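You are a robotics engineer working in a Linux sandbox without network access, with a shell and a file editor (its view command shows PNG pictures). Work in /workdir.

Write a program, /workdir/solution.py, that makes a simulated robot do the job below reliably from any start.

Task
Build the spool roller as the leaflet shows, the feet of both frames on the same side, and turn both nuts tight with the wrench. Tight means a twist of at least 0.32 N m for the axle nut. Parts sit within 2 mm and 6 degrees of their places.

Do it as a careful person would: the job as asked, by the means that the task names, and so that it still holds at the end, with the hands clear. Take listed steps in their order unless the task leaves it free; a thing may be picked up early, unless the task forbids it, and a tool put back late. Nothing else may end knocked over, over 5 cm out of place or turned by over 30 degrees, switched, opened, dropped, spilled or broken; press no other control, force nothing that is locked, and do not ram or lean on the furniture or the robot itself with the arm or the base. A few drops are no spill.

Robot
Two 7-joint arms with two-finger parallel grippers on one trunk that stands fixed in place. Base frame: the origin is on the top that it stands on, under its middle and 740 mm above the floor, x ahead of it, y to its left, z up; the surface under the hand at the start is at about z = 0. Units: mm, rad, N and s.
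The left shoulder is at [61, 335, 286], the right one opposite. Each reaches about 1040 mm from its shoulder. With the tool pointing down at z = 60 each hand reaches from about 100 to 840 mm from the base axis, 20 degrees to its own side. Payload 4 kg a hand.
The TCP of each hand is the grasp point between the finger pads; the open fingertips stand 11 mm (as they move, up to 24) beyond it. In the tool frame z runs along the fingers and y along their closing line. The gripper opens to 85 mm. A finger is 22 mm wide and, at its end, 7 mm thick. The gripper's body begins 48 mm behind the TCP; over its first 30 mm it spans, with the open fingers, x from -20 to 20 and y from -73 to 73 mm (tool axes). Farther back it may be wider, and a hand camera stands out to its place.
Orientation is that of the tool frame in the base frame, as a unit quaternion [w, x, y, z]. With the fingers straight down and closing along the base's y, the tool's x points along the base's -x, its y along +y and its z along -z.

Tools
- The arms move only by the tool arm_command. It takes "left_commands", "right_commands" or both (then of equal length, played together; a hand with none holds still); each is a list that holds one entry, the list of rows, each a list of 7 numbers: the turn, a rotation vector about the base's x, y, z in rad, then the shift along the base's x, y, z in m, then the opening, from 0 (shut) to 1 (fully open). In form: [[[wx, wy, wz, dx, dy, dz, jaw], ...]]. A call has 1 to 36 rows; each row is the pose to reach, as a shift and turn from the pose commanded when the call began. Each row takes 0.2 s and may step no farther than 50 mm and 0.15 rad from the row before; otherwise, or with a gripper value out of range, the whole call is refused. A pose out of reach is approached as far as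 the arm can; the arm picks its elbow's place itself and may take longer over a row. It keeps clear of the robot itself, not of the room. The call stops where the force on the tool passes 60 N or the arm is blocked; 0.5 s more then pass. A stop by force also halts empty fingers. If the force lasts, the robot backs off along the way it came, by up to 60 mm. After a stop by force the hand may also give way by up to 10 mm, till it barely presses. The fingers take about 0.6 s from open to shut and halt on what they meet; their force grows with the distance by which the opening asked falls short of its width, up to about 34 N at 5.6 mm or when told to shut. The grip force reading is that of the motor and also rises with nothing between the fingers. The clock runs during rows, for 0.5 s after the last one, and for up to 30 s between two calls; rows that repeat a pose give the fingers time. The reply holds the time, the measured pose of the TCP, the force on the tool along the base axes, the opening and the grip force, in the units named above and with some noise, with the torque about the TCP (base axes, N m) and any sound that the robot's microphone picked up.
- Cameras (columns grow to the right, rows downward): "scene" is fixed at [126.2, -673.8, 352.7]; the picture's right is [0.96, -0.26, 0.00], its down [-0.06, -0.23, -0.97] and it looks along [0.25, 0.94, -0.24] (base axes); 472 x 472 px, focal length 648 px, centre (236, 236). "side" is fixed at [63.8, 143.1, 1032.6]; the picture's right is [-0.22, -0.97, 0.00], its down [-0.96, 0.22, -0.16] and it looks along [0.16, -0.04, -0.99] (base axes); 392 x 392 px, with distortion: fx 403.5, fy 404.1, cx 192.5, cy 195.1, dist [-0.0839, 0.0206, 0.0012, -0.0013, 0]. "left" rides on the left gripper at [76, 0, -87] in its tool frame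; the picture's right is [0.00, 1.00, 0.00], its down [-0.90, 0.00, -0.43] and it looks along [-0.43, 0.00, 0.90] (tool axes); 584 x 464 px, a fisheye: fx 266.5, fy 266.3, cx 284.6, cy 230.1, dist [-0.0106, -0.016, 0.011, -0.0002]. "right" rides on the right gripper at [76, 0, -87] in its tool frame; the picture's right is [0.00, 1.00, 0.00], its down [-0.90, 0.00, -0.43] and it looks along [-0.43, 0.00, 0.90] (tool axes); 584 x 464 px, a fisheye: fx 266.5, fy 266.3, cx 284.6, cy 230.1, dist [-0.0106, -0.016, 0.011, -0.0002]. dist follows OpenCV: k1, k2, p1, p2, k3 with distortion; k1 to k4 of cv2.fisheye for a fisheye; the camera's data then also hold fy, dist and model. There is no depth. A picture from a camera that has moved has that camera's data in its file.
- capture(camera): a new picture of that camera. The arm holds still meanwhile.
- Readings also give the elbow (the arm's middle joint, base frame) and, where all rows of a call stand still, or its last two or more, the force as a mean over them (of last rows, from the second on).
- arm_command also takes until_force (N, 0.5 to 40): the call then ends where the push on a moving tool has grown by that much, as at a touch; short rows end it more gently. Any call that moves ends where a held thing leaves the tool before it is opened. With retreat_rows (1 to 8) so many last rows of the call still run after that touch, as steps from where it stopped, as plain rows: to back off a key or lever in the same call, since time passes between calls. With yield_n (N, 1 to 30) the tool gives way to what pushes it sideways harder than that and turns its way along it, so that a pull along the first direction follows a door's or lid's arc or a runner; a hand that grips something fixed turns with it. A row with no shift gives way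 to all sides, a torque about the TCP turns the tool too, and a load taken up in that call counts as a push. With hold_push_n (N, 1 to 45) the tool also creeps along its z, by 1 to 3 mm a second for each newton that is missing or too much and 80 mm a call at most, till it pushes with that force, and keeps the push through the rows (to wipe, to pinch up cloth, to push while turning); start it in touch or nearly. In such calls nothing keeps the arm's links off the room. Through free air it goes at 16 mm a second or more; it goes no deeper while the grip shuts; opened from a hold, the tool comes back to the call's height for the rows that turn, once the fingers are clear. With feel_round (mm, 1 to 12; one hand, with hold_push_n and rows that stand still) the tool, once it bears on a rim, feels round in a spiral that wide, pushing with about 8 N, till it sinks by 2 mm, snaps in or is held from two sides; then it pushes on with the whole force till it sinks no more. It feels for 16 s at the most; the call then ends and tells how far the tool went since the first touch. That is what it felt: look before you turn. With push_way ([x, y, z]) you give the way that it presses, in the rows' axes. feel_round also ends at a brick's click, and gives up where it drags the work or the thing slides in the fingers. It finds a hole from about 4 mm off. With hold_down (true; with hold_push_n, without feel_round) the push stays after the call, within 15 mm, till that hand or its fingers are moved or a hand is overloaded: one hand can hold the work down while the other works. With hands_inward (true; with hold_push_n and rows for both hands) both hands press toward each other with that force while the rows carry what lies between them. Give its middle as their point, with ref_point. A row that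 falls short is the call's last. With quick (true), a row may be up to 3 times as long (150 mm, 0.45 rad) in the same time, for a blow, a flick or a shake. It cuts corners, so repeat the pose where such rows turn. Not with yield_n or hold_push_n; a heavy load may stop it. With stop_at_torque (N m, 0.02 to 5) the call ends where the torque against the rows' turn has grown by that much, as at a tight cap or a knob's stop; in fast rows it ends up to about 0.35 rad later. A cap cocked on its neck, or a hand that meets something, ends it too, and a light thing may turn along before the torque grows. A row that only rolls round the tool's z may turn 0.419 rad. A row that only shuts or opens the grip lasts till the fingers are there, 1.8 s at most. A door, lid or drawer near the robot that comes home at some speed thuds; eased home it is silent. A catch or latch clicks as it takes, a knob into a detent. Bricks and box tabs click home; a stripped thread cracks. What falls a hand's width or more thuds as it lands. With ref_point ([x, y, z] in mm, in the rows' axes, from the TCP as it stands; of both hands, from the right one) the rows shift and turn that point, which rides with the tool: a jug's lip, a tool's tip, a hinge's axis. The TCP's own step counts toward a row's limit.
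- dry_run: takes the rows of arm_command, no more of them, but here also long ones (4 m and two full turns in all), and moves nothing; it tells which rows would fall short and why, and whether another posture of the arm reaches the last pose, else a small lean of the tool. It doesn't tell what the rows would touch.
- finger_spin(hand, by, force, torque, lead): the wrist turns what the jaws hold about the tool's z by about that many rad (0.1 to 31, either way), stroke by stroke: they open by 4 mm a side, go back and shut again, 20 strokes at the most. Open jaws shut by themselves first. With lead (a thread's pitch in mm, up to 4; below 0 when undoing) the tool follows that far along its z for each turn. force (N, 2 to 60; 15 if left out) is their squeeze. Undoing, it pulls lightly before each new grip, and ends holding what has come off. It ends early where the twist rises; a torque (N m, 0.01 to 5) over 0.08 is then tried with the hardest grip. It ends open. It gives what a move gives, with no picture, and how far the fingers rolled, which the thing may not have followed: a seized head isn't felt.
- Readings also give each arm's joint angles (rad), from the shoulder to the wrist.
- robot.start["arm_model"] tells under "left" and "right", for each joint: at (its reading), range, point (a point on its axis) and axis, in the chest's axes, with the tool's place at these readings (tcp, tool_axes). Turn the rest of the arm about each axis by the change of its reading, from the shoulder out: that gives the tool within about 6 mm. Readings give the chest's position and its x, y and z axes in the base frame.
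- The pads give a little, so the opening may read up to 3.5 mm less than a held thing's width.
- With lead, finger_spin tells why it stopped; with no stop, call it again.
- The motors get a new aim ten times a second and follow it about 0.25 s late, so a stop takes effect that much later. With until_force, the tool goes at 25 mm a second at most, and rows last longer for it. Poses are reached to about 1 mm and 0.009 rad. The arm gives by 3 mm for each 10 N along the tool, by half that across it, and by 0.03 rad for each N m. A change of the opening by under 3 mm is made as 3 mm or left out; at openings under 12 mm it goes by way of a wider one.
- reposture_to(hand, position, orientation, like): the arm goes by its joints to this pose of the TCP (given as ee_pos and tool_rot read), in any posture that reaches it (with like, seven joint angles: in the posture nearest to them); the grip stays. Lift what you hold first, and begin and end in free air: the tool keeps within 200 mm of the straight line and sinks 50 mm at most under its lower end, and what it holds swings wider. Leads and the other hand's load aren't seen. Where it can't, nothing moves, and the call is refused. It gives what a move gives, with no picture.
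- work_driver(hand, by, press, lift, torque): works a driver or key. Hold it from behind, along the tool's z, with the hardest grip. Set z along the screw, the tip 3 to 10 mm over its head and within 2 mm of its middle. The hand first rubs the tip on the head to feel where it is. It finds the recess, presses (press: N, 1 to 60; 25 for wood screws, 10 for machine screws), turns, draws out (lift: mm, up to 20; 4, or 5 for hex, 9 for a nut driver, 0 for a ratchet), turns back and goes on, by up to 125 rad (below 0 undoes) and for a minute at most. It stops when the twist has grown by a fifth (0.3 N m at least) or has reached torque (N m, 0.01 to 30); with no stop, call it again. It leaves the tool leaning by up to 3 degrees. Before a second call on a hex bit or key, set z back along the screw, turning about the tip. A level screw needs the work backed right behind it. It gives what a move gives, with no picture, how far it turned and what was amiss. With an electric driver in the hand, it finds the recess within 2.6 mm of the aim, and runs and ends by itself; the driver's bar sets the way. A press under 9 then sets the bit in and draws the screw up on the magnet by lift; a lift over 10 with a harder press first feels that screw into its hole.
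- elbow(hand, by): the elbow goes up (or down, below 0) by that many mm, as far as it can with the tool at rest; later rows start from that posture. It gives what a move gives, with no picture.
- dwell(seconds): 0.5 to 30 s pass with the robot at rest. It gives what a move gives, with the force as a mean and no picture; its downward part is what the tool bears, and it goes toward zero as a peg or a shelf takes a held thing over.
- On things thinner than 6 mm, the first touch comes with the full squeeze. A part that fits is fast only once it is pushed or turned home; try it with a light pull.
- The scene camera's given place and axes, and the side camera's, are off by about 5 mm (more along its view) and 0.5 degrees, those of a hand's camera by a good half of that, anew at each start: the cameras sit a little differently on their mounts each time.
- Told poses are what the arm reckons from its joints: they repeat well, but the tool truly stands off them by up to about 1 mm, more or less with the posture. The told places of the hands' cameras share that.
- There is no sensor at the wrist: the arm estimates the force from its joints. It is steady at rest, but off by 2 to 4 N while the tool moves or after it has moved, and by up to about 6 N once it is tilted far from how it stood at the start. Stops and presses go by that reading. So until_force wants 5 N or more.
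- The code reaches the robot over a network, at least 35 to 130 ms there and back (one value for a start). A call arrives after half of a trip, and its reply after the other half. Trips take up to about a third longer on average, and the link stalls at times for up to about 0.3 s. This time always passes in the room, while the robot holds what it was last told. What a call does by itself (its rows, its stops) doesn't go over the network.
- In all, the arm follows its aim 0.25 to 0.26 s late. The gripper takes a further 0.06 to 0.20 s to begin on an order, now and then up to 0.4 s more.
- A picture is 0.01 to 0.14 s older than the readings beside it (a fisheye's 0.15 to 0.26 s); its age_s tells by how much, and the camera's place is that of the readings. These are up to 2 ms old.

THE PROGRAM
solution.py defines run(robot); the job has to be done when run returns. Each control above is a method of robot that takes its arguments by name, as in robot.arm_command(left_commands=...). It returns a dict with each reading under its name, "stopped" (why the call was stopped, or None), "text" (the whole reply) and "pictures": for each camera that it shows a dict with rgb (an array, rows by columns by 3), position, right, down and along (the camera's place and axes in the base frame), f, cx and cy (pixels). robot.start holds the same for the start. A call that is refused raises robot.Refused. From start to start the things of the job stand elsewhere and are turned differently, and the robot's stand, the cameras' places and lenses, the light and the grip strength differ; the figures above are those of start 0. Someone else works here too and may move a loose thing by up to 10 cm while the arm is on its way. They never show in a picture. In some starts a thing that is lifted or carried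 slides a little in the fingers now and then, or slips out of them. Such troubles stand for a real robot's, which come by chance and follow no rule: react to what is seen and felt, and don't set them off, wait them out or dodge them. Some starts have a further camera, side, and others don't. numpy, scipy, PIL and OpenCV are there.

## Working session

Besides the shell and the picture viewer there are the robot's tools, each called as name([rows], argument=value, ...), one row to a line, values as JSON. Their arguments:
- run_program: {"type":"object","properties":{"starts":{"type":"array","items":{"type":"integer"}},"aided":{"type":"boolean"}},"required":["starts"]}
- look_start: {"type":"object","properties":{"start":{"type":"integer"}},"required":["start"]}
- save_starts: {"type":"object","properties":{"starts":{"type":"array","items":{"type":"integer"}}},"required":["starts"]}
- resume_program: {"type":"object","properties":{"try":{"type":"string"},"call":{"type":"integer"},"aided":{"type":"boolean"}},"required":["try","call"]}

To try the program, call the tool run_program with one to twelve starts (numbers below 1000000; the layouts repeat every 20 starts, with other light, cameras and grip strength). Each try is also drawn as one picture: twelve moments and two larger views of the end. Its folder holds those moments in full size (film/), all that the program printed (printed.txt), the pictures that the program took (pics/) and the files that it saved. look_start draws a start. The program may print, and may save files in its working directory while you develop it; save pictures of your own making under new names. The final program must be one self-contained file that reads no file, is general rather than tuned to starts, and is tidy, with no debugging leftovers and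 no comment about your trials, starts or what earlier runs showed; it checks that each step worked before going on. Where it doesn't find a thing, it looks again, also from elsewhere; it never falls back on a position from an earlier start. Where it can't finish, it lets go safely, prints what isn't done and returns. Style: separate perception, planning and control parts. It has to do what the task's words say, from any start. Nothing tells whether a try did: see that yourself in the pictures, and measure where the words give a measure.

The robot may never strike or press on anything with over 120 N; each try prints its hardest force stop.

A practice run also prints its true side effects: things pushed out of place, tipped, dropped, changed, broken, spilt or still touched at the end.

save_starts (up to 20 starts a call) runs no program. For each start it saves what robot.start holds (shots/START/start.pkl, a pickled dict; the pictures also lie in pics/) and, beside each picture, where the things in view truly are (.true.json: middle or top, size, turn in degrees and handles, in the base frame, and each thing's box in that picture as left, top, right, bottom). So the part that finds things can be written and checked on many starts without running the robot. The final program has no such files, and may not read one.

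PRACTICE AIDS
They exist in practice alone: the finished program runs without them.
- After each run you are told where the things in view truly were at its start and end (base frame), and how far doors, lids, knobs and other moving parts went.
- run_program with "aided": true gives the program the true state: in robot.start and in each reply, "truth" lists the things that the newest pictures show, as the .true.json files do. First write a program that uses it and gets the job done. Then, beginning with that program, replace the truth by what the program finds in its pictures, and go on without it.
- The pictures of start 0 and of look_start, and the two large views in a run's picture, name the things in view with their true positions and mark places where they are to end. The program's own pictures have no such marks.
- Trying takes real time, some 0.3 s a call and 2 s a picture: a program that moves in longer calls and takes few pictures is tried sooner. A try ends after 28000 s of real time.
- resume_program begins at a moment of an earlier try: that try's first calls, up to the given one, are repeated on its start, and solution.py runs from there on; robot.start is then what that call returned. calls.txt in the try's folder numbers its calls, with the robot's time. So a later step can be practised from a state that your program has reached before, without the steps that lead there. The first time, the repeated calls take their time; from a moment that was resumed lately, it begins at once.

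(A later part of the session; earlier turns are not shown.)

run_program(starts=[164,165,166,167,168,169,170,171,172,173,174,175], aided=true)

```text
start 164: the program ran to its end; ended at 1228 s after 628 calls; force stops 0; side effects: sr spanner is still touched; picture: runs/013_start164/film.png
truly, at the start (base frame, mm): axle spacer middle [358.0, 217.0, 4.0], turned -31.0 degrees; axle spacer middle [252.0, 0.0, 18.0], turned 68.0 degrees; skate bearing middle [290.0, 178.0, 23.0], turned -90.0 degrees; skate bearing middle [290.0, 128.0, 23.0], turned -90.0 degrees; flanged roller middle [379.0, 101.0, 48.0], turned -126.0 degrees; axle spacer middle [187.0, 108.0, 4.0], turned -19.0 degrees; axle spacer middle [186.0, 189.0, 4.0], turned -127.0 degrees; skate bearing middle [290.0, 78.0, 23.0], turned -90.0 degrees; skate bearing middle [290.0, 28.0, 23.0], turned -90.0 degrees; flanged roller middle [371.0, -144.0, 48.0], turned 125.0 degrees; side frame middle [371.0, -290.0, 28.0], turned -90.0 degrees; axle nut middle [305.0, -240.0, 25.0], turned -90.0 degrees; axle nut middle [305.0, -295.0, 25.0], turned -90.0 degrees; roller leaflet middle [563.0, -211.0, 133.0], turned -98.0 degrees; axle frame middle [296.0, -90.0, 70.0], turned -90.0 degrees; roller kit board middle [305.0, -90.0, 13.0], turned -90.0 degrees
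truly, at the end (base frame, mm): axle spacer middle [329.0, -143.0, 104.0], turned -46.0 degrees; axle spacer middle [308.0, -43.0, 29.0], turned 46.0 degrees; skate bearing middle [327.0, -143.0, 97.0], turned -134.0 degrees; skate bearing middle [327.0, -43.0, 97.0], turned -119.0 degrees; flanged roller middle [319.0, -143.0, 67.0], turned -155.0 degrees; axle spacer middle [329.0, -43.0, 104.0], turned -153.0 degrees; skate bearing middle [310.0, -143.0, 36.0], turned -119.0 degrees; skate bearing middle [310.0, -43.0, 36.0], turned -105.0 degrees; flanged roller middle [319.0, -43.0, 67.0], turned 139.0 degrees; side frame middle [322.0, -93.0, 114.0], turned -90.0 degrees; axle nut middle [333.0, -43.0, 120.0], turned 61.0 degrees; axle nut middle [333.0, -143.0, 120.0], turned 7.0 degrees; spanner middle [210.0, -119.0, 308.0], turned -29.0 degrees; axle frame middle [311.0, -93.0, 74.0], turned -90.0 degrees; roller kit board middle [307.0, -93.0, 13.0], turned -91.0 degrees; roller leaflet middle [563.0, -211.0, 133.0], turned -98.0 degrees
found14 |rspac HAND1.7 h0.9 |rspac h-0.3 |rbear h84.7 f-0.4 |rbear h91.9 f-0.6 |rroll h-0.1 f-0.1 |rroll h0.3 f-0.2 |rbear h19.0 f-0.3 |rbear h20.6 f-0.4 |rspac h-0.6 |rspac h0.4 |rside h0.0 |lnut n6.6 spin37 n3.3 spin21S n0.3 |lnut n6.5 spin37 n3.4 spin21S n0.3 |lspan flat0.82 HAND4.3 NOFRAME [the axle frame is not to be seen] |lspan NOFRAME [the axle frame is not to be seen] |lspan NOFRAME [the axle frame is not to be seen] |lspan NOFRAME [the axle frame is not to be seen] |lspan NOFRAME [the axle frame is not to be seen] |lspan NOFRAME [the axle frame is not to be seen] ABORT t=1228 wall=4641

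start 165: the program ran to its end; ended at 1002 s after 440 calls; force stops 0; side effects: none; picture: runs/013_start165/film.png
truly, at the start (base frame, mm): axle spacer middle [255.0, 257.0, 18.0], turned -79.0 degrees; axle spacer middle [241.0, -28.0, 18.0], turned -2.0 degrees; skate bearing middle [290.0, 278.0, 23.0], turned -90.0 degrees; skate bearing middle [290.0, 228.0, 23.0], turned -90.0 degrees; flanged roller middle [449.0, 118.0, 17.0], turned -91.0 degrees; axle spacer middle [175.0, -98.0, 4.0], turned -114.0 degrees; axle spacer middle [231.0, -78.0, 18.0], turned -167.0 degrees; skate bearing middle [290.0, 178.0, 23.0], turned -90.0 degrees; skate bearing middle [290.0, 128.0, 23.0], turned -90.0 degrees; flanged roller middle [402.0, -64.0, 48.0], turned -175.0 degrees; side frame middle [371.0, -190.0, 28.0], turned -90.0 degrees; axle nut middle [305.0, -140.0, 25.0], turned -90.0 degrees; axle nut middle [305.0, -195.0, 25.0], turned -90.0 degrees; roller leaflet middle [583.0, 25.0, 133.0], turned -91.0 degrees; spanner middle [237.0, -185.0, 28.0], turned -90.0 degrees; axle frame middle [296.0, 10.0, 70.0], turned -90.0 degrees
truly, at the end (base frame, mm): axle spacer middle [304.0, 60.0, 26.0], turned 1.0 degrees; skate bearing middle [306.0, -40.0, 96.0], turned -119.0 degrees; skate bearing middle [304.0, 60.0, 96.0], turned -103.0 degrees; flanged roller middle [304.0, 60.0, 65.0], turned 173.0 degrees; axle spacer middle [306.0, -40.0, 104.0], turned -152.0 degrees; axle spacer middle [305.0, -40.0, 26.0], turned -169.0 degrees; skate bearing middle [305.0, -40.0, 33.0], turned -133.0 degrees; skate bearing middle [304.0, 60.0, 33.0], turned -97.0 degrees; flanged roller middle [305.0, -40.0, 65.0], turned -173.0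 degrees; side frame middle [296.0, 10.0, 111.0], turned -89.0 degrees; axle nut middle [304.0, 60.0, 120.0], turned 62.0 degrees; axle nut middle [305.0, -40.0, 120.0], turned 64.0 degrees; axle frame middle [296.0, 10.0, 70.0], turned -89.0 degrees; roller kit board middle [305.0, 10.0, 13.0], turned -90.0 degrees; roller leaflet middle [583.0, 25.0, 133.0], turned -91.0 degrees; spanner middle [237.0, -185.0, 28.0], turned -90.0 degrees
found14 |rspac h-0.2 |rspac h0.5 |rbear h91.0 f-0.5 |rbear h90.2 f-0.8 |rroll*/-36 |rroll h-0.8 f-0.8 |rroll h-0.2 f-0.7 |rbear h28.6 f-0.7 |rbear h23.5 f-0.9 |rspac h- h- h0.8 |rspac/8 HAND3.9 h0.1 |rside h-0.1 |rnut n6.1 spin35 n2.9 spin18S n0.1 |rnut n6.4 spin36 n2.9 spin18S n-0.1 [the left arm fell short of its pose] [the left arm fell short of its pose] [the left arm fell short of its pose] [the left arm fell short of its pose] [the left arm fell short of its pose] [the left arm fell short of its pose] ABORT t=1002 wall=3568

start 166: the program ran to its end; ended at 22 s after 9 calls; force stops 0; side effects: none; picture: runs/013_start166/film.png
truly, at the start (base frame, mm): axle spacer middle [172.0, -98.0, 18.0], turned 147.0 degrees; axle spacer middle [183.0, -51.0, 18.0], turned 23.0 degrees; skate bearing middle [240.0, 178.0, 23.0], turned -90.0 degrees; skate bearing middle [240.0, 128.0, 23.0], turned -90.0 degrees; flanged roller middle [388.0, 175.0, 34.0], turned 28.0 degrees; axle spacer middle [150.0, -168.0, 18.0], turned -178.0 degrees; axle spacer middle [200.0, -14.0, 18.0], turned -23.0 degrees; skate bearing middle [240.0, 78.0, 23.0], turned -90.0 degrees; skate bearing middle [240.0, 28.0, 23.0], turned -90.0 degrees; flanged roller middle [306.0, -163.0, 48.0], turned 17.0 degrees; side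 frame middle [321.0, -290.0, 28.0], turned -90.0 degrees; axle nut middle [255.0, -240.0, 25.0], turned -90.0 degrees; axle nut middle [255.0, -295.0, 25.0], turned -90.0 degrees; roller leaflet middle [536.0, -69.0, 133.0], turned -88.0 degrees; spanner middle [187.0, -285.0, 28.0], turned -90.0 degrees; axle frame middle [246.0, -90.0, 70.0], turned -90.0 degrees
truly, at the end (base frame, mm): axle spacer middle [172.0, -98.0, 18.0], turned 147.0 degrees; axle spacer middle [183.0, -51.0, 18.0], turned 23.0 degrees; skate bearing middle [240.0, 178.0, 23.0], turned -90.0 degrees; skate bearing middle [240.0, 128.0, 23.0], turned -90.0 degrees; flanged roller middle [388.0, 175.0, 34.0], turned 28.0 degrees; axle spacer middle [150.0, -168.0, 18.0], turned -178.0 degrees; axle spacer middle [200.0, -14.0, 18.0], turned -23.0 degrees; skate bearing middle [240.0, 78.0, 23.0], turned -90.0 degrees; skate bearing middle [240.0, 28.0, 23.0], turned -90.0 degrees; flanged roller middle [306.0, -163.0, 48.0], turned 17.0 degrees; side frame middle [321.0, -290.0, 28.0], turned -90.0 degrees; axle nut middle [255.0, -240.0, 25.0], turned -90.0 degrees; axle nut middle [255.0, -295.0, 25.0], turned -90.0 degrees
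Not done: the right arm fell short of its pose. t=22 wall=19

start 167: the program ran to its end; ended at 1294 s after 628 calls; force stops 0; side effects: none; picture: runs/013_start167/film.png
truly, at the start (base frame, mm): axle spacer middle [309.0, 345.0, 18.0], turned -71.0 degrees; axle spacer middle [189.0, 341.0, 18.0], turned 157.0 degrees; skate bearing middle [240.0, 328.0, 23.0], turned -90.0 degrees; skate bearing middle [240.0, 278.0, 23.0], turned -90.0 degrees; flanged roller middle [398.0, 50.0, 23.0], turned 124.0 degrees; axle spacer middle [176.0, -40.0, 18.0], turned 128.0 degrees; axle spacer middle [168.0, -72.0, 18.0], turned 92.0 degrees; skate bearing middle [240.0, 228.0, 23.0], turned -90.0 degrees; skate bearing middle [240.0, 178.0, 23.0], turned -90.0 degrees; flanged roller middle [335.0, 213.0, 48.0], turned -66.0 degrees; side frame middle [321.0, -140.0, 28.0], turned -90.0 degrees; axle nut middle [255.0, -90.0, 25.0], turned -90.0 degrees; axle nut middle [255.0, -145.0, 25.0], turned -90.0 degrees; roller leaflet middle [527.0, 75.0, 133.0], turned -90.0 degrees; axle frame middle [246.0, 60.0, 70.0], turned -90.0 degrees; roller kit board middle [255.0, 60.0, 13.0], turned -90.0 degrees
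truly, at the end (base frame, mm): axle spacer middle [245.0, 9.0, 104.0], turned -98.0 degrees; axle spacer middle [253.0, 108.0, 104.0], turned 142.0 degrees; skate bearing middle [246.0, 9.0, 96.0], turned -109.0 degrees; skate bearing middle [252.0, 109.0, 96.0], turned -95.0 degrees; flanged roller middle [246.0, 8.0, 65.0], turned 70.0 degrees; axle spacer middle [245.0, 8.0, 26.0], turned 123.0 degrees; skate bearing middle [245.0, 9.0, 33.0], turned -110.0 degrees; skate bearing middle [253.0, 109.0, 33.0], turned -79.0 degrees; flanged roller middle [252.0, 108.0, 65.0], turned -70.0 degrees; side frame middle [240.0, 59.0, 111.0], turned -94.0 degrees; axle nut middle [253.0, 108.0, 120.0], turned 56.0 degrees; axle nut middle [246.0, 9.0, 120.0], turned 55.0 degrees
found14 |rspac h1.2 |rspac/-8 h0.8 |rbear h86.1 f-0.3 |rbear h84.5 f-0.0 |rroll h-1.1 f0.0 |rroll* MOVED(6) |lroll*/-30 [the fingers missed the roller] |lroll*/-48 |lroll h-0.3 f-0.4 |rbear h26.8 f-0.1 |rbear h29.4 f-0.3 |rspac h- h3.8 f-0.4 |rspac/8 h3.0 f-0.4 |rside h1.4 |rnut n6.8 spin38 n3.8 spin23S n0.3 |rnut n6.5 spin37 n3.7 spin23S n0.4 |lspan HAND1.5 TIGHT0.72 HAND2.1 HAND4.6 flat0.67 HAND4.9 HAND1.6 TIGHT0.78 The spool roller is built and both nuts are tight. t=1294 wall=5264

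start 168: the program ran to its end; ended at 1529 s after 839 calls; force stops 0; side effects: none; picture: runs/013_start168/film.png
truly, at the start (base frame, mm): axle spacer middle [218.0, 368.0, 4.0], turned -11.0 degrees; axle spacer middle [284.0, 369.0, 4.0], turned 128.0 degrees; skate bearing middle [240.0, 328.0, 23.0], turned -90.0 degrees; skate bearing middle [240.0, 278.0, 23.0], turned -90.0 degrees; flanged roller middle [401.0, 290.0, 17.0], turned 94.0 degrees; axle spacer middle [202.0, 220.0, 18.0], turned 50.0 degrees; axle spacer middle [182.0, -3.0, 18.0], turned -99.0 degrees; skate bearing middle [240.0, 228.0, 23.0], turned -90.0 degrees; skate bearing middle [240.0, 178.0, 23.0], turned -90.0 degrees; flanged roller middle [310.0, 164.0, 48.0], turned 66.0 degrees; side frame middle [321.0, -140.0, 28.0], turned -90.0 degrees; axle nut middle [255.0, -90.0, 25.0], turned -90.0 degrees; axle nut middle [255.0, -145.0, 25.0], turned -90.0 degrees; roller leaflet middle [504.0, 11.0, 133.0], turned -96.0 degrees; axle frame middle [246.0, 60.0, 70.0], turned -90.0 degrees; roller kit board middle [255.0, 60.0, 13.0], turned -90.0 degrees
truly, at the end (base frame, mm): axle spacer middle [252.0, 10.0, 104.0], turned -31.0 degrees; skate bearing middle [252.0, 10.0, 96.0], turned -106.0 degrees; skate bearing middle [254.0, 110.0, 96.0], turned -91.0 degrees; flanged roller middle [252.0, 10.0, 65.0], turned 89.0 degrees; axle spacer middle [254.0, 110.0, 26.0], turned 58.0 degrees; axle spacer middle [252.0, 10.0, 26.0], turned -98.0 degrees; skate bearing middle [252.0, 10.0, 33.0], turned -108.0 degrees; skate bearing middle [254.0, 110.0, 33.0], turned -92.0 degrees; flanged roller middle [254.0, 110.0, 65.0], turned 64.0 degrees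; side frame middle [244.0, 60.0, 112.0], turned -91.0 degrees; axle nut middle [254.0, 110.0, 120.0], turned 59.0 degrees; axle nut middle [252.0, 10.0, 120.0], turned 76.0 degrees; roller leaflet middle [504.0, 11.0, 133.0], turned -96.0 degrees; spanner middle [316.0, 50.0, 27.0], turned -172.0 degrees; axle frame middle [244.0, 60.0, 70.0], turned -91.0 degrees; roller kit board middle [254.0, 60.0, 13.0], turned -91.0 degrees
found14 |rspac h0.4 |rspac h1.1 |rbear h90.2 f0.7 |rbear h90.7 f0.2 |rroll [the fingers missed the roller] |rroll h-1.7 f0.2 |rroll*/-30 |rroll h-1.4 f0.2 |rbear h29.0 f0.2 |rbear h27.8 f-0.0 |rspac/8 HAND1.7 PROBE1.3 h- h- h5.7 f-0.0 |rspac/8 h1.2 |rside HAND2.0 h0.1 |rnut HAND2.1 n7.5 spin41 n4.3 spin25S n0.7 |rnut n7.1 spin39 n4.2 spin25S n0.9 |lspan TIGHT0.75 OFF OFF OFF OFF OFF OFF flat0.10 [the spanner slipped out of the fingers] [found no way to look there] [found no way to look there] [found no way to look there] [found no way to look there] ABORT t=1529 wall=5737

start 169: the program ran to its end; ended at 1178 s after 585 calls; force stops 0; side effects: none; picture: runs/013_start169/film.png
truly, at the start (base frame, mm): axle spacer middle [220.0, -85.0, 18.0], turned -20.0 degrees; axle spacer middle [231.0, 34.0, 18.0], turned 124.0 degrees; skate bearing middle [290.0, 178.0, 23.0], turned -90.0 degrees; skate bearing middle [290.0, 128.0, 23.0], turned -90.0 degrees; flanged roller middle [409.0, 72.0, 48.0], turned -112.0 degrees; axle spacer middle [206.0, -28.0, 18.0], turned -133.0 degrees; axle spacer middle [185.0, 204.0, 6.0], turned 110.0 degrees; skate bearing middle [290.0, 78.0, 23.0], turned -90.0 degrees; skate bearing middle [290.0, 28.0, 23.0], turned -90.0 degrees; flanged roller middle [410.0,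 -88.0, 48.0], turned -61.0 degrees; side frame middle [371.0, -290.0, 28.0], turned -90.0 degrees; axle nut middle [305.0, -240.0, 25.0], turned -90.0 degrees; axle nut middle [305.0, -295.0, 25.0], turned -90.0 degrees; roller leaflet middle [579.0, -166.0, 133.0], turned -97.0 degrees; spanner middle [237.0, -285.0, 28.0], turned -90.0 degrees; axle frame middle [296.0, -90.0, 70.0], turned -90.0 degrees
truly, at the end (base frame, mm): skate bearing middle [304.0, -140.0, 96.0], turned -137.0 degrees; skate bearing middle [306.0, -40.0, 96.0], turned -122.0 degrees; flanged roller middle [305.0, -140.0, 65.0], turned -144.0 degrees; skate bearing middle [304.0, -140.0, 33.0], turned -120.0 degrees; skate bearing middle [306.0, -40.0, 33.0], turned -121.0 degrees; flanged roller middle [306.0, -40.0, 65.0], turned -47.0 degrees; side frame middle [296.0, -90.0, 111.0], turned -91.0 degrees; axle nut middle [306.0, -40.0, 120.0], turned 58.0 degrees; axle nut middle [304.0, -140.0, 120.0], turned -17.0 degrees
found14 |rspac HAND6.0 h0.7 |rspac HAND6.3 h0.2 |rbear h92.9 f-1.1 |rbear h80.8 f-0.7 |rroll h0.3 f-1.1 |rroll h-0.0 f-1.2 |rbear h22.6 f-1.0 |rbear h29.2 f-1.1 |rspac h5.1 f-1.4 |rspac* |rspac* |rspac h0.4 |rside h-0.2 |lnut HAND1.7 n5.9 spin34 n3.2 spin20S n-0.4 |lnut n6.1 spin35 n2.8 spin18S n-0.4 |lspan HAND1.6 TIGHT0.77 HAND2.2 TIGHT0.77 The spool roller is built and both nuts are tight. t=1178 wall=5146

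start 170: the program ran to its end; ended at 1201 s after 591 calls; force stops 0; side effects: sr base tipped; picture: runs/013_start170/film.png
truly, at the start (base frame, mm): axle spacer middle [227.0, -3.0, 18.0], turned 179.0 degrees; axle spacer middle [282.0, 279.0, 7.0], turned -146.0 degrees; skate bearing middle [290.0, 228.0, 23.0], turned -90.0 degrees; skate bearing middle [290.0, 178.0, 23.0], turned -90.0 degrees; flanged roller middle [472.0, 184.0, 18.0], turned -98.0 degrees; axle spacer middle [185.0, 131.0, 4.0], turned -136.0 degrees; axle spacer middle [186.0, 177.0, 4.0], turned 95.0 degrees; skate bearing middle [290.0, 128.0, 23.0], turned -90.0 degrees; skate bearing middle [290.0, 78.0, 23.0], turned -90.0 degrees; flanged roller middle [393.0, -3.0, 48.0], turned -84.0 degrees; side frame middle [371.0, -240.0, 28.0], turned -90.0 degrees; axle nut middle [305.0, -190.0, 25.0], turned -90.0 degrees; axle nut middle [305.0, -245.0, 25.0], turned -90.0 degrees; roller leaflet middle [557.0, -58.0, 133.0], turned -93.0 degrees; axle frame middle [296.0, -40.0, 70.0], turned -90.0 degrees; spanner middle [237.0, -235.0, 28.0], turned -90.0 degrees
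truly, at the end (base frame, mm): skate bearing middle [405.0, -93.0, 31.0], turned -91.0 degrees; skate bearing middle [407.0, 7.0, 31.0], turned -91.0 degrees; flanged roller middle [373.0, -93.0, 31.0], turned -91.0 degrees; axle spacer middle [334.0, -91.0, 31.0], turned -165.0 degrees; skate bearing middle [342.0, -92.0, 31.0], turned -91.0 degrees; skate bearing middle [344.0, 8.0, 31.0], turned -91.0 degrees; flanged roller middle [376.0, 8.0, 31.0], turned -91.0 degrees; side frame middle [422.0, -44.0, 39.0], turned -91.0 degrees; axle frame middle [380.0, -43.0, 40.0], turned -91.0 degrees; roller kit board middle [306.0, -43.0, 13.0], turned -91.0 degrees; roller leaflet middle [557.0, -58.0, 133.0], turned -93.0 degrees; spanner middle [262.0, -89.0, 18.0], turned -94.0 degrees
found14 |rspac h0.0 |rspac h0.6 |rbear h85.0 f-0.3 |rbear h90.4 f-0.4 |rroll h-1.3 f-0.5 |rroll*/-36 |rroll h-0.9 f-0.5 |rbear h22.2 f-0.5 |rbear h22.0 f-0.5 |rspac [the fingers missed the spacer] |rspac* |rspac HAND2.5 PROBE1.3 h- h0.9 |rspac/-8 h-0.1 |rside h1.1 |rnut n6.4 spin36 n3.1 spin20S n0.0 |lnut n6.8 spin38 n3.4 spin21S n0.3 |lspan flat0.78 NOFRAME [the axle frame is not to be seen] |lspan NOFRAME [the axle frame is not to be seen] [found no way to take the spanner] [found no way to take the spanner] [found no way to take the spanner] ABORT t=1201 wall=4685

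start 171: the program ran to its end; ended at 1318 s after 630 calls; force stops 0; side effects: sr base tipped; sr spanner is still touched; picture: runs/013_start171/film.png
truly, at the start (base frame, mm): axle spacer middle [233.0, 49.0, 4.0], turned 141.0 degrees; axle spacer middle [637.0, -65.0, 18.0], turned 31.0 degrees; skate bearing middle [272.0, -60.0, 23.0], turned 0.0 degrees; skate bearing middle [322.0, -60.0, 23.0], turned 0.0 degrees; flanged roller middle [417.0, 101.0, 18.0], turned 0.0 degrees; axle spacer middle [233.0, -56.0, 4.0], turned -155.0 degrees; axle spacer middle [592.0, -105.0, 18.0], turned -75.0 degrees; skate bearing middle [372.0, -60.0, 23.0], turned 0.0 degrees; skate bearing middle [422.0, -60.0, 23.0], turned 0.0 degrees; flanged roller middle [627.0, 23.0, 48.0], turned -137.0 degrees; side frame middle [740.0, 21.0, 28.0], turned 0.0 degrees; axle nut middle [690.0, -45.0, 25.0], turned 0.0 degrees; axle nut middle [745.0, -45.0, 25.0], turned 0.0 degrees; roller leaflet middle [582.0, 232.0, 133.0], turned 0.0 degrees; axle frame middle [540.0, -54.0, 70.0], turned 0.0 degrees; roller kit board middle [540.0, -45.0, 13.0], turned 0.0 degrees
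truly, at the end (base frame, mm): axle spacer middle [590.0, 64.0, 31.0], turned -175.0 degrees; axle spacer middle [592.0, -15.0, 31.0], turned 1.0 degrees; skate bearing middle [590.0, 56.0, 31.0], turned 1.0 degrees; skate bearing middle [490.0, 54.0, 31.0], turned 1.0 degrees; flanged roller middle [591.0, 24.0, 32.0], turned 1.0 degrees; axle spacer middle [490.0, 62.0, 30.0], turned -179.0 degrees; axle spacer middle [491.0, -16.0, 31.0], turned 111.0 degrees; skate bearing middle [592.0, -7.0, 31.0], turned 1.0 degrees; skate bearing middle [491.0, -9.0, 31.0], turned 1.0 degrees; flanged roller middle [491.0, 23.0, 31.0], turned -179.0 degrees; side frame middle [540.0, 71.0, 39.0], turned 1.0 degrees; axle nut middle [490.0, 78.0, 31.0], turned -179.0 degrees; spanner middle [532.0, -90.0, 309.0], turned 16.0 degrees; axle frame middle [541.0, 29.0, 40.0], turned 1.0 degrees; roller kit board middle [542.0, -43.0, 13.0], turned -1.0 degrees; roller leaflet middle [582.0, 232.0, 133.0], turned 0.0 degrees
found14 |rspac h0.2 |rspac h0.2 |rbear h88.0 f-0.2 |rbear h90.0 f-0.8 |rroll h-0.4 f-0.2 |rroll*/-36 |rroll h-0.7 f-0.3 |rbear h28.5 f-0.1 |rbear h24.5 f-0.2 |rspac h0.8 |rspac h0.6 |rside/24 h2.1 |rnut*/8 |rnut n6.6 spin37 n3.8 spin23S n0.5 |rnut*/16 |rnut HAND3.2 [the nut did not meet the axle] n- |rnut HAND3.5 [the nut did not meet the axle] n- |rnut HAND3.2 [the nut did not meet the axle] n- |rnut HAND3.4 n6.7 spin38 n3.7 spin23S n0.5 |rspan/8 HAND1.6 flat0.91 HAND4.2 NOFRAME [the axle frame is not to be seen] |rspan/8 NOFRAME [the axle frame is not to be seen] |rspan/8 NOFRAME [the axle frame is not to be seen] ABORT t=1318 wall=5487

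start 172: the program ran to its end; ended at 1231 s after 597 calls; force stops 0; side effects: sr board is still touched; picture: runs/013_start172/film.png
truly, at the start (base frame, mm): axle spacer middle [254.0, 352.0, 18.0], turned 12.0 degrees; axle spacer middle [225.0, 161.0, 18.0], turned -148.0 degrees; skate bearing middle [290.0, 328.0, 23.0], turned -90.0 degrees; skate bearing middle [290.0, 278.0, 23.0], turned -90.0 degrees; flanged roller middle [379.0, 281.0, 48.0], turned -73.0 degrees; axle spacer middle [201.0, 242.0, 18.0], turned -19.0 degrees; axle spacer middle [248.0, 82.0, 18.0], turned 41.0 degrees; skate bearing middle [290.0, 228.0, 23.0], turned -90.0 degrees; skate bearing middle [290.0, 178.0, 23.0], turned -90.0 degrees; flanged roller middle [403.0, 59.0, 48.0], turned -175.0 degrees; side frame middle [371.0, -140.0, 28.0], turned -90.0 degrees; axle nut middle [305.0, -90.0, 25.0], turned -90.0 degrees; axle nut middle [305.0, -145.0, 25.0], turned -90.0 degrees; roller leaflet middle [541.0, 9.0, 133.0], turned -89.0 degrees; axle frame middle [296.0, 60.0, 70.0], turned -90.0 degrees; roller kit board middle [305.0, 60.0, 13.0], turned -90.0 degrees
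truly, at the end (base frame, mm): axle spacer middle [303.0, 27.0, 104.0], turned -20.0 degrees; axle spacer middle [302.0, 30.0, 27.0], turned -145.0 degrees; skate bearing middle [303.0, 27.0, 97.0], turned -110.0 degrees; skate bearing middle [311.0, 127.0, 103.0], turned -110.0 degrees; flanged roller middle [302.0, 29.0, 66.0], turned -94.0 degrees; axle spacer middle [311.0, 126.0, 110.0], turned -35.0 degrees; axle spacer middle [311.0, 130.0, 32.0], turned 55.0 degrees; skate bearing middle [302.0, 30.0, 34.0], turned -94.0 degrees; skate bearing middle [311.0, 130.0, 40.0], turned -110.0 degrees; flanged roller middle [311.0, 129.0, 71.0], turned -180.0 degrees; side frame middle [298.0, 76.0, 115.0], turned -95.0 degrees; axle nut middle [311.0, 125.0, 126.0], turned 115.0 degrees; axle nut middle [303.0, 26.0, 121.0], turned 67.0 degrees; spanner middle [248.0, -134.0, 18.0], turned -94.0 degrees; axle frame middle [298.0, 79.0, 74.0], turned -95.0 degrees; roller kit board middle [306.0, 80.0, 13.0], turned -95.0 degrees
found14 |rspac PROBE1.3 h-0.0 |rspac h4.4 f-0.2 |rbear h91.1 f-0.4 |rbear h92.6 f-0.4 |rroll h-0.3 f-0.1 |rroll/8 h-0.9 f-0.1 |rbear h27.7 f-0.2 |rbear/8 h30.0 f-0.3 |rspac [the fingers missed the spacer] |rspac PROBE1.3 h3.4 f-0.4 |rspac/8 h- h0.7 |rside PROBE1.3 h1.1 |rnut n5.5 spin32 n3.8 spin23S n0.4 |rnut n6.9 spin39 n3.6 spin22S n0.5 |lspan flat0.57 HAND13.3 [the spanner has moved in the fingers] MOVED(7) |lspan [the fingers missed the spanner] |lspan [the fingers missed the spanner] |lspan [the fingers missed the spanner] |lspan [the fingers missed the spanner] ABORT t=1231 wall=5009

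start 173: the program ran to its end; ended at 1199 s after 607 calls; force stops 0; side effects: none; picture: runs/013_start173/film.png
truly, at the start (base frame, mm): axle spacer middle [275.0, 240.0, 18.0], turned 150.0 degrees; axle spacer middle [155.0, 63.0, 18.0], turned 168.0 degrees; skate bearing middle [240.0, 228.0, 23.0], turned -90.0 degrees; skate bearing middle [240.0, 178.0, 23.0], turned -90.0 degrees; flanged roller middle [338.0, -1.0, 48.0], turned -18.0 degrees; axle spacer middle [201.0, 36.0, 18.0], turned -101.0 degrees; axle spacer middle [219.0, -186.0, 18.0], turned 96.0 degrees; skate bearing middle [240.0, 128.0, 23.0], turned -90.0 degrees; skate bearing middle [240.0, 78.0, 23.0], turned -90.0 degrees; flanged roller middle [343.0, -66.0, 48.0], turned 120.0 degrees; side frame middle [321.0, -240.0, 28.0], turned -90.0 degrees; axle nut middle [255.0, -190.0, 25.0], turned -90.0 degrees; axle nut middle [255.0, -245.0, 25.0], turned -90.0 degrees; roller leaflet middle [536.0, -119.0, 133.0], turned -90.0 degrees; axle frame middle [246.0, -40.0, 70.0], turned -90.0 degrees; spanner middle [187.0, -235.0, 28.0], turned -90.0 degrees
truly, at the end (base frame, mm): axle spacer middle [250.0, -89.0, 104.0], turned 124.0 degrees; skate bearing middle [249.0, -89.0, 96.0], turned -123.0 degrees; skate bearing middle [255.0, 11.0, 96.0], turned -109.0 degrees; flanged roller middle [255.0, 11.0, 65.0], turned -36.0 degrees; axle spacer middle [249.0, -89.0, 26.0], turned 72.0 degrees; skate bearing middle [249.0, -89.0, 33.0], turned -123.0 degrees; skate bearing middle [255.0, 11.0, 33.0], turned -124.0 degrees; flanged roller middle [249.0, -89.0, 65.0], turned 87.0 degrees; side frame middle [243.0, -38.0, 111.0], turned -93.0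 degrees; axle nut middle [255.0, 11.0, 120.0], turned 57.0 degrees; axle nut middle [249.0, -89.0, 120.0], turned -19.0 degrees
found14 |rspac h0.5 |rspac/-8 h1.2 |rbear h93.1 f-1.1 |rbear h85.6 f-1.2 |rroll h-0.4 f-0.8 MOVED(None) |rroll h0.3 f-0.5 |rbear h29.2 f-0.6 |rbear h28.8 f-0.7 |rspac h- h- h3.1 f-0.9 |rspac h0.6 |rside h0.0 |lnut n6.2 spin35 n3.0 spin19S n0.1 |lnut HAND1.5 n6.7 spin38 n3.5 spin22S n0.1 |lspan HAND1.6 TIGHT0.99 HAND2.1 flat0.69 HAND1.7 TIGHT0.85 The spool roller is built and both nuts are tight. t=1199 wall=5257

start 174: the program ran to its end; ended at 1238 s after 717 calls; force stops 0; side effects: none; picture: runs/013_start174/film.png
truly, at the start (base frame, mm): axle spacer middle [410.0, 208.0, 18.0], turned -167.0 degrees; axle spacer middle [244.0, -106.0, 18.0], turned -4.0 degrees; skate bearing middle [290.0, 178.0, 23.0], turned -90.0 degrees; skate bearing middle [290.0, 128.0, 23.0], turned -90.0 degrees; flanged roller middle [399.0, -1.0, 48.0], turned 169.0 degrees; axle spacer middle [226.0, -40.0, 18.0], turned 87.0 degrees; axle spacer middle [210.0, -149.0, 18.0], turned -105.0 degrees; skate bearing middle [290.0, 78.0, 23.0], turned -90.0 degrees; skate bearing middle [290.0, 28.0, 23.0], turned -90.0 degrees; flanged roller middle [385.0, 153.0, 48.0], turned -38.0 degrees; side frame middle [371.0, -290.0, 28.0], turned -90.0 degrees; axle nut middle [305.0, -240.0, 25.0], turned -90.0 degrees; axle nut middle [305.0, -295.0, 25.0], turned -90.0 degrees; roller leaflet middle [568.0, 5.0, 133.0], turned -89.0 degrees; axle frame middle [296.0, -90.0, 70.0], turned -90.0 degrees; roller kit board middle [305.0, -90.0, 13.0], turned -90.0 degrees
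truly, at the end (base frame, mm): axle spacer middle [290.0, -126.0, 104.0], turned 156.0 degrees; skate bearing middle [289.0, -127.0, 96.0], turned -130.0 degrees; skate bearing middle [309.0, -28.0, 96.0], turned -116.0 degrees; flanged roller middle [309.0, -29.0, 65.0], turned 145.0 degrees; axle spacer middle [309.0, -29.0, 104.0], turned -132.0 degrees; skate bearing middle [289.0, -127.0, 33.0], turned -117.0 degrees; skate bearing middle [309.0, -29.0, 33.0], turned -117.0 degrees; flanged roller middle [289.0, -127.0, 65.0], turned -79.0 degrees; side frame middle [290.0, -76.0, 111.0], turned -102.0 degrees; axle nut middle [309.0, -29.0, 120.0], turned 49.0 degrees; axle nut middle [289.0, -127.0, 120.0], turned -27.0 degrees
found14 |rspac h0.1 |rspac h-0.9 |rbear h90.4 f-0.6 |rbear h84.9 f-0.6 |rroll h0.1 f-0.6 |rroll h0.2 f-0.6 |rbear h27.0 f-0.7 |rbear h20.6 f-0.6 |rspac/-8 h-0.1 MOVED(8) |rspac h-0.3 |rside h0.3 |lnut n6.7 spin38 n3.4 spin21S n0.2 |lnut n6.7 spin38 n3.5 spin22S n0.3 |lspan flat0.65 HAND1.7 HAND1.6 TIGHT0.94 HAND2.4 flat0.66 flat0.89 HAND1.7 flat0.71 HAND1.7 flat0.65 HAND2.1 HAND1.5 TIGHT0.84 The spool roller is built and both nuts are tight. t=1238 wall=7096

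start 175: the program ran to its end; ended at 1201 s after 581 calls; force stops 0; side effects: sr board is still touched; picture: runs/013_start175/film.png
truly, at the start (base frame, mm): axle spacer middle [259.0, 1.0, 18.0], turned 60.0 degrees; axle spacer middle [500.0, -159.0, 6.0], turned 0.0 degrees; skate bearing middle [272.0, -60.0, 23.0], turned 0.0 degrees; skate bearing middle [322.0, -60.0, 23.0], turned 0.0 degrees; flanged roller middle [511.0, 23.0, 48.0], turned -107.0 degrees; axle spacer middle [519.0, -101.0, 18.0], turned 50.0 degrees; axle spacer middle [615.0, -117.0, 18.0], turned 165.0 degrees; skate bearing middle [372.0, -60.0, 23.0], turned 0.0 degrees; skate bearing middle [422.0, -60.0, 23.0], turned 0.0 degrees; flanged roller middle [418.0, 27.0, 48.0], turned 128.0 degrees; side frame middle [740.0, 21.0, 28.0], turned 0.0 degrees; axle nut middle [690.0, -45.0, 25.0], turned 0.0 degrees; axle nut middle [745.0, -45.0, 25.0], turned 0.0 degrees; axle frame middle [540.0, -54.0, 70.0], turned 0.0 degrees; roller leaflet middle [440.0, 208.0, 133.0], turned -5.0 degrees; roller kit board middle [540.0, -45.0, 13.0], turned 0.0 degrees
truly, at the end (base frame, mm): axle spacer middle [568.0, -53.0, 105.0], turned 22.0 degrees; skate bearing middle [568.0, -54.0, 97.0], turned -39.0 degrees; skate bearing middle [469.0, -39.0, 103.0], turned -23.0 degrees; flanged roller middle [467.0, -39.0, 71.0], turned -131.0 degrees; axle spacer middle [465.0, -40.0, 32.0], turned 22.0 degrees; skate bearing middle [564.0, -54.0, 34.0], turned -8.0 degrees; skate bearing middle [465.0, -40.0, 40.0], turned -38.0 degrees; flanged roller middle [566.0, -54.0, 66.0], turned 105.0 degrees; side frame middle [518.0, -55.0, 115.0], turned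 -8.0 degrees; axle nut middle [470.0, -39.0, 126.0], turned 81.0 degrees; axle nut middle [569.0, -54.0, 121.0], turned 143.0 degrees; spanner middle [735.0, -115.0, 24.0], turned 1.0 degrees; axle frame middle [515.0, -56.0, 74.0], turned -8.0 degrees; roller kit board middle [515.0, -47.0, 13.0], turned -8.0 degrees; teal t-shirt middle [1033.0, -58.0, 44.0], its own corners (two of the hem, then the upper outer ends) [[1127.0, -49.0, 3.0], [1023.0, -77.0, 2.0], [1114.0, 71.0, 12.0], [1102.0, -117.0, 1.0]], the middle of its top edge [923.0, -25.0, 5.0], 12% lying open; roller leaflet middle [440.0, 208.0, 133.0], turned -5.0 degrees
found14 |rspac h-0.1 |rspac h0.8 |rbear h92.5 f-0.7 |rbear h88.4 f-0.9 |rroll h-0.8 f-0.8 |rroll h-1.2 f-0.9 |rbear h28.0 f-0.9 |rbear h29.1 f-0.7 |rspac* |rspac h- h0.8 |rspac h0.2 |rside/24 NOFRAME [the axle frame is not to be seen] h- h- h- |rside/-24 h-1.3 |rnut*/-8 |rnut HAND2.2 n6.5 spin36 n3.0 spin19S n-0.3 |rnut*/16 |rnut n6.5 spin36 n3.1 spin19S n-0.1 |rspan/8 TIGHT0.59 HAND11.4 [the spanner has moved in the fingers] |rspan/8 [the fingers missed the spanner] |rspan/8 [the fingers missed the spanner] |rspan/8 [the fingers missed the spanner] |rspan/8 [the fingers missed the spanner] ABORT t=1201 wall=5061
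```

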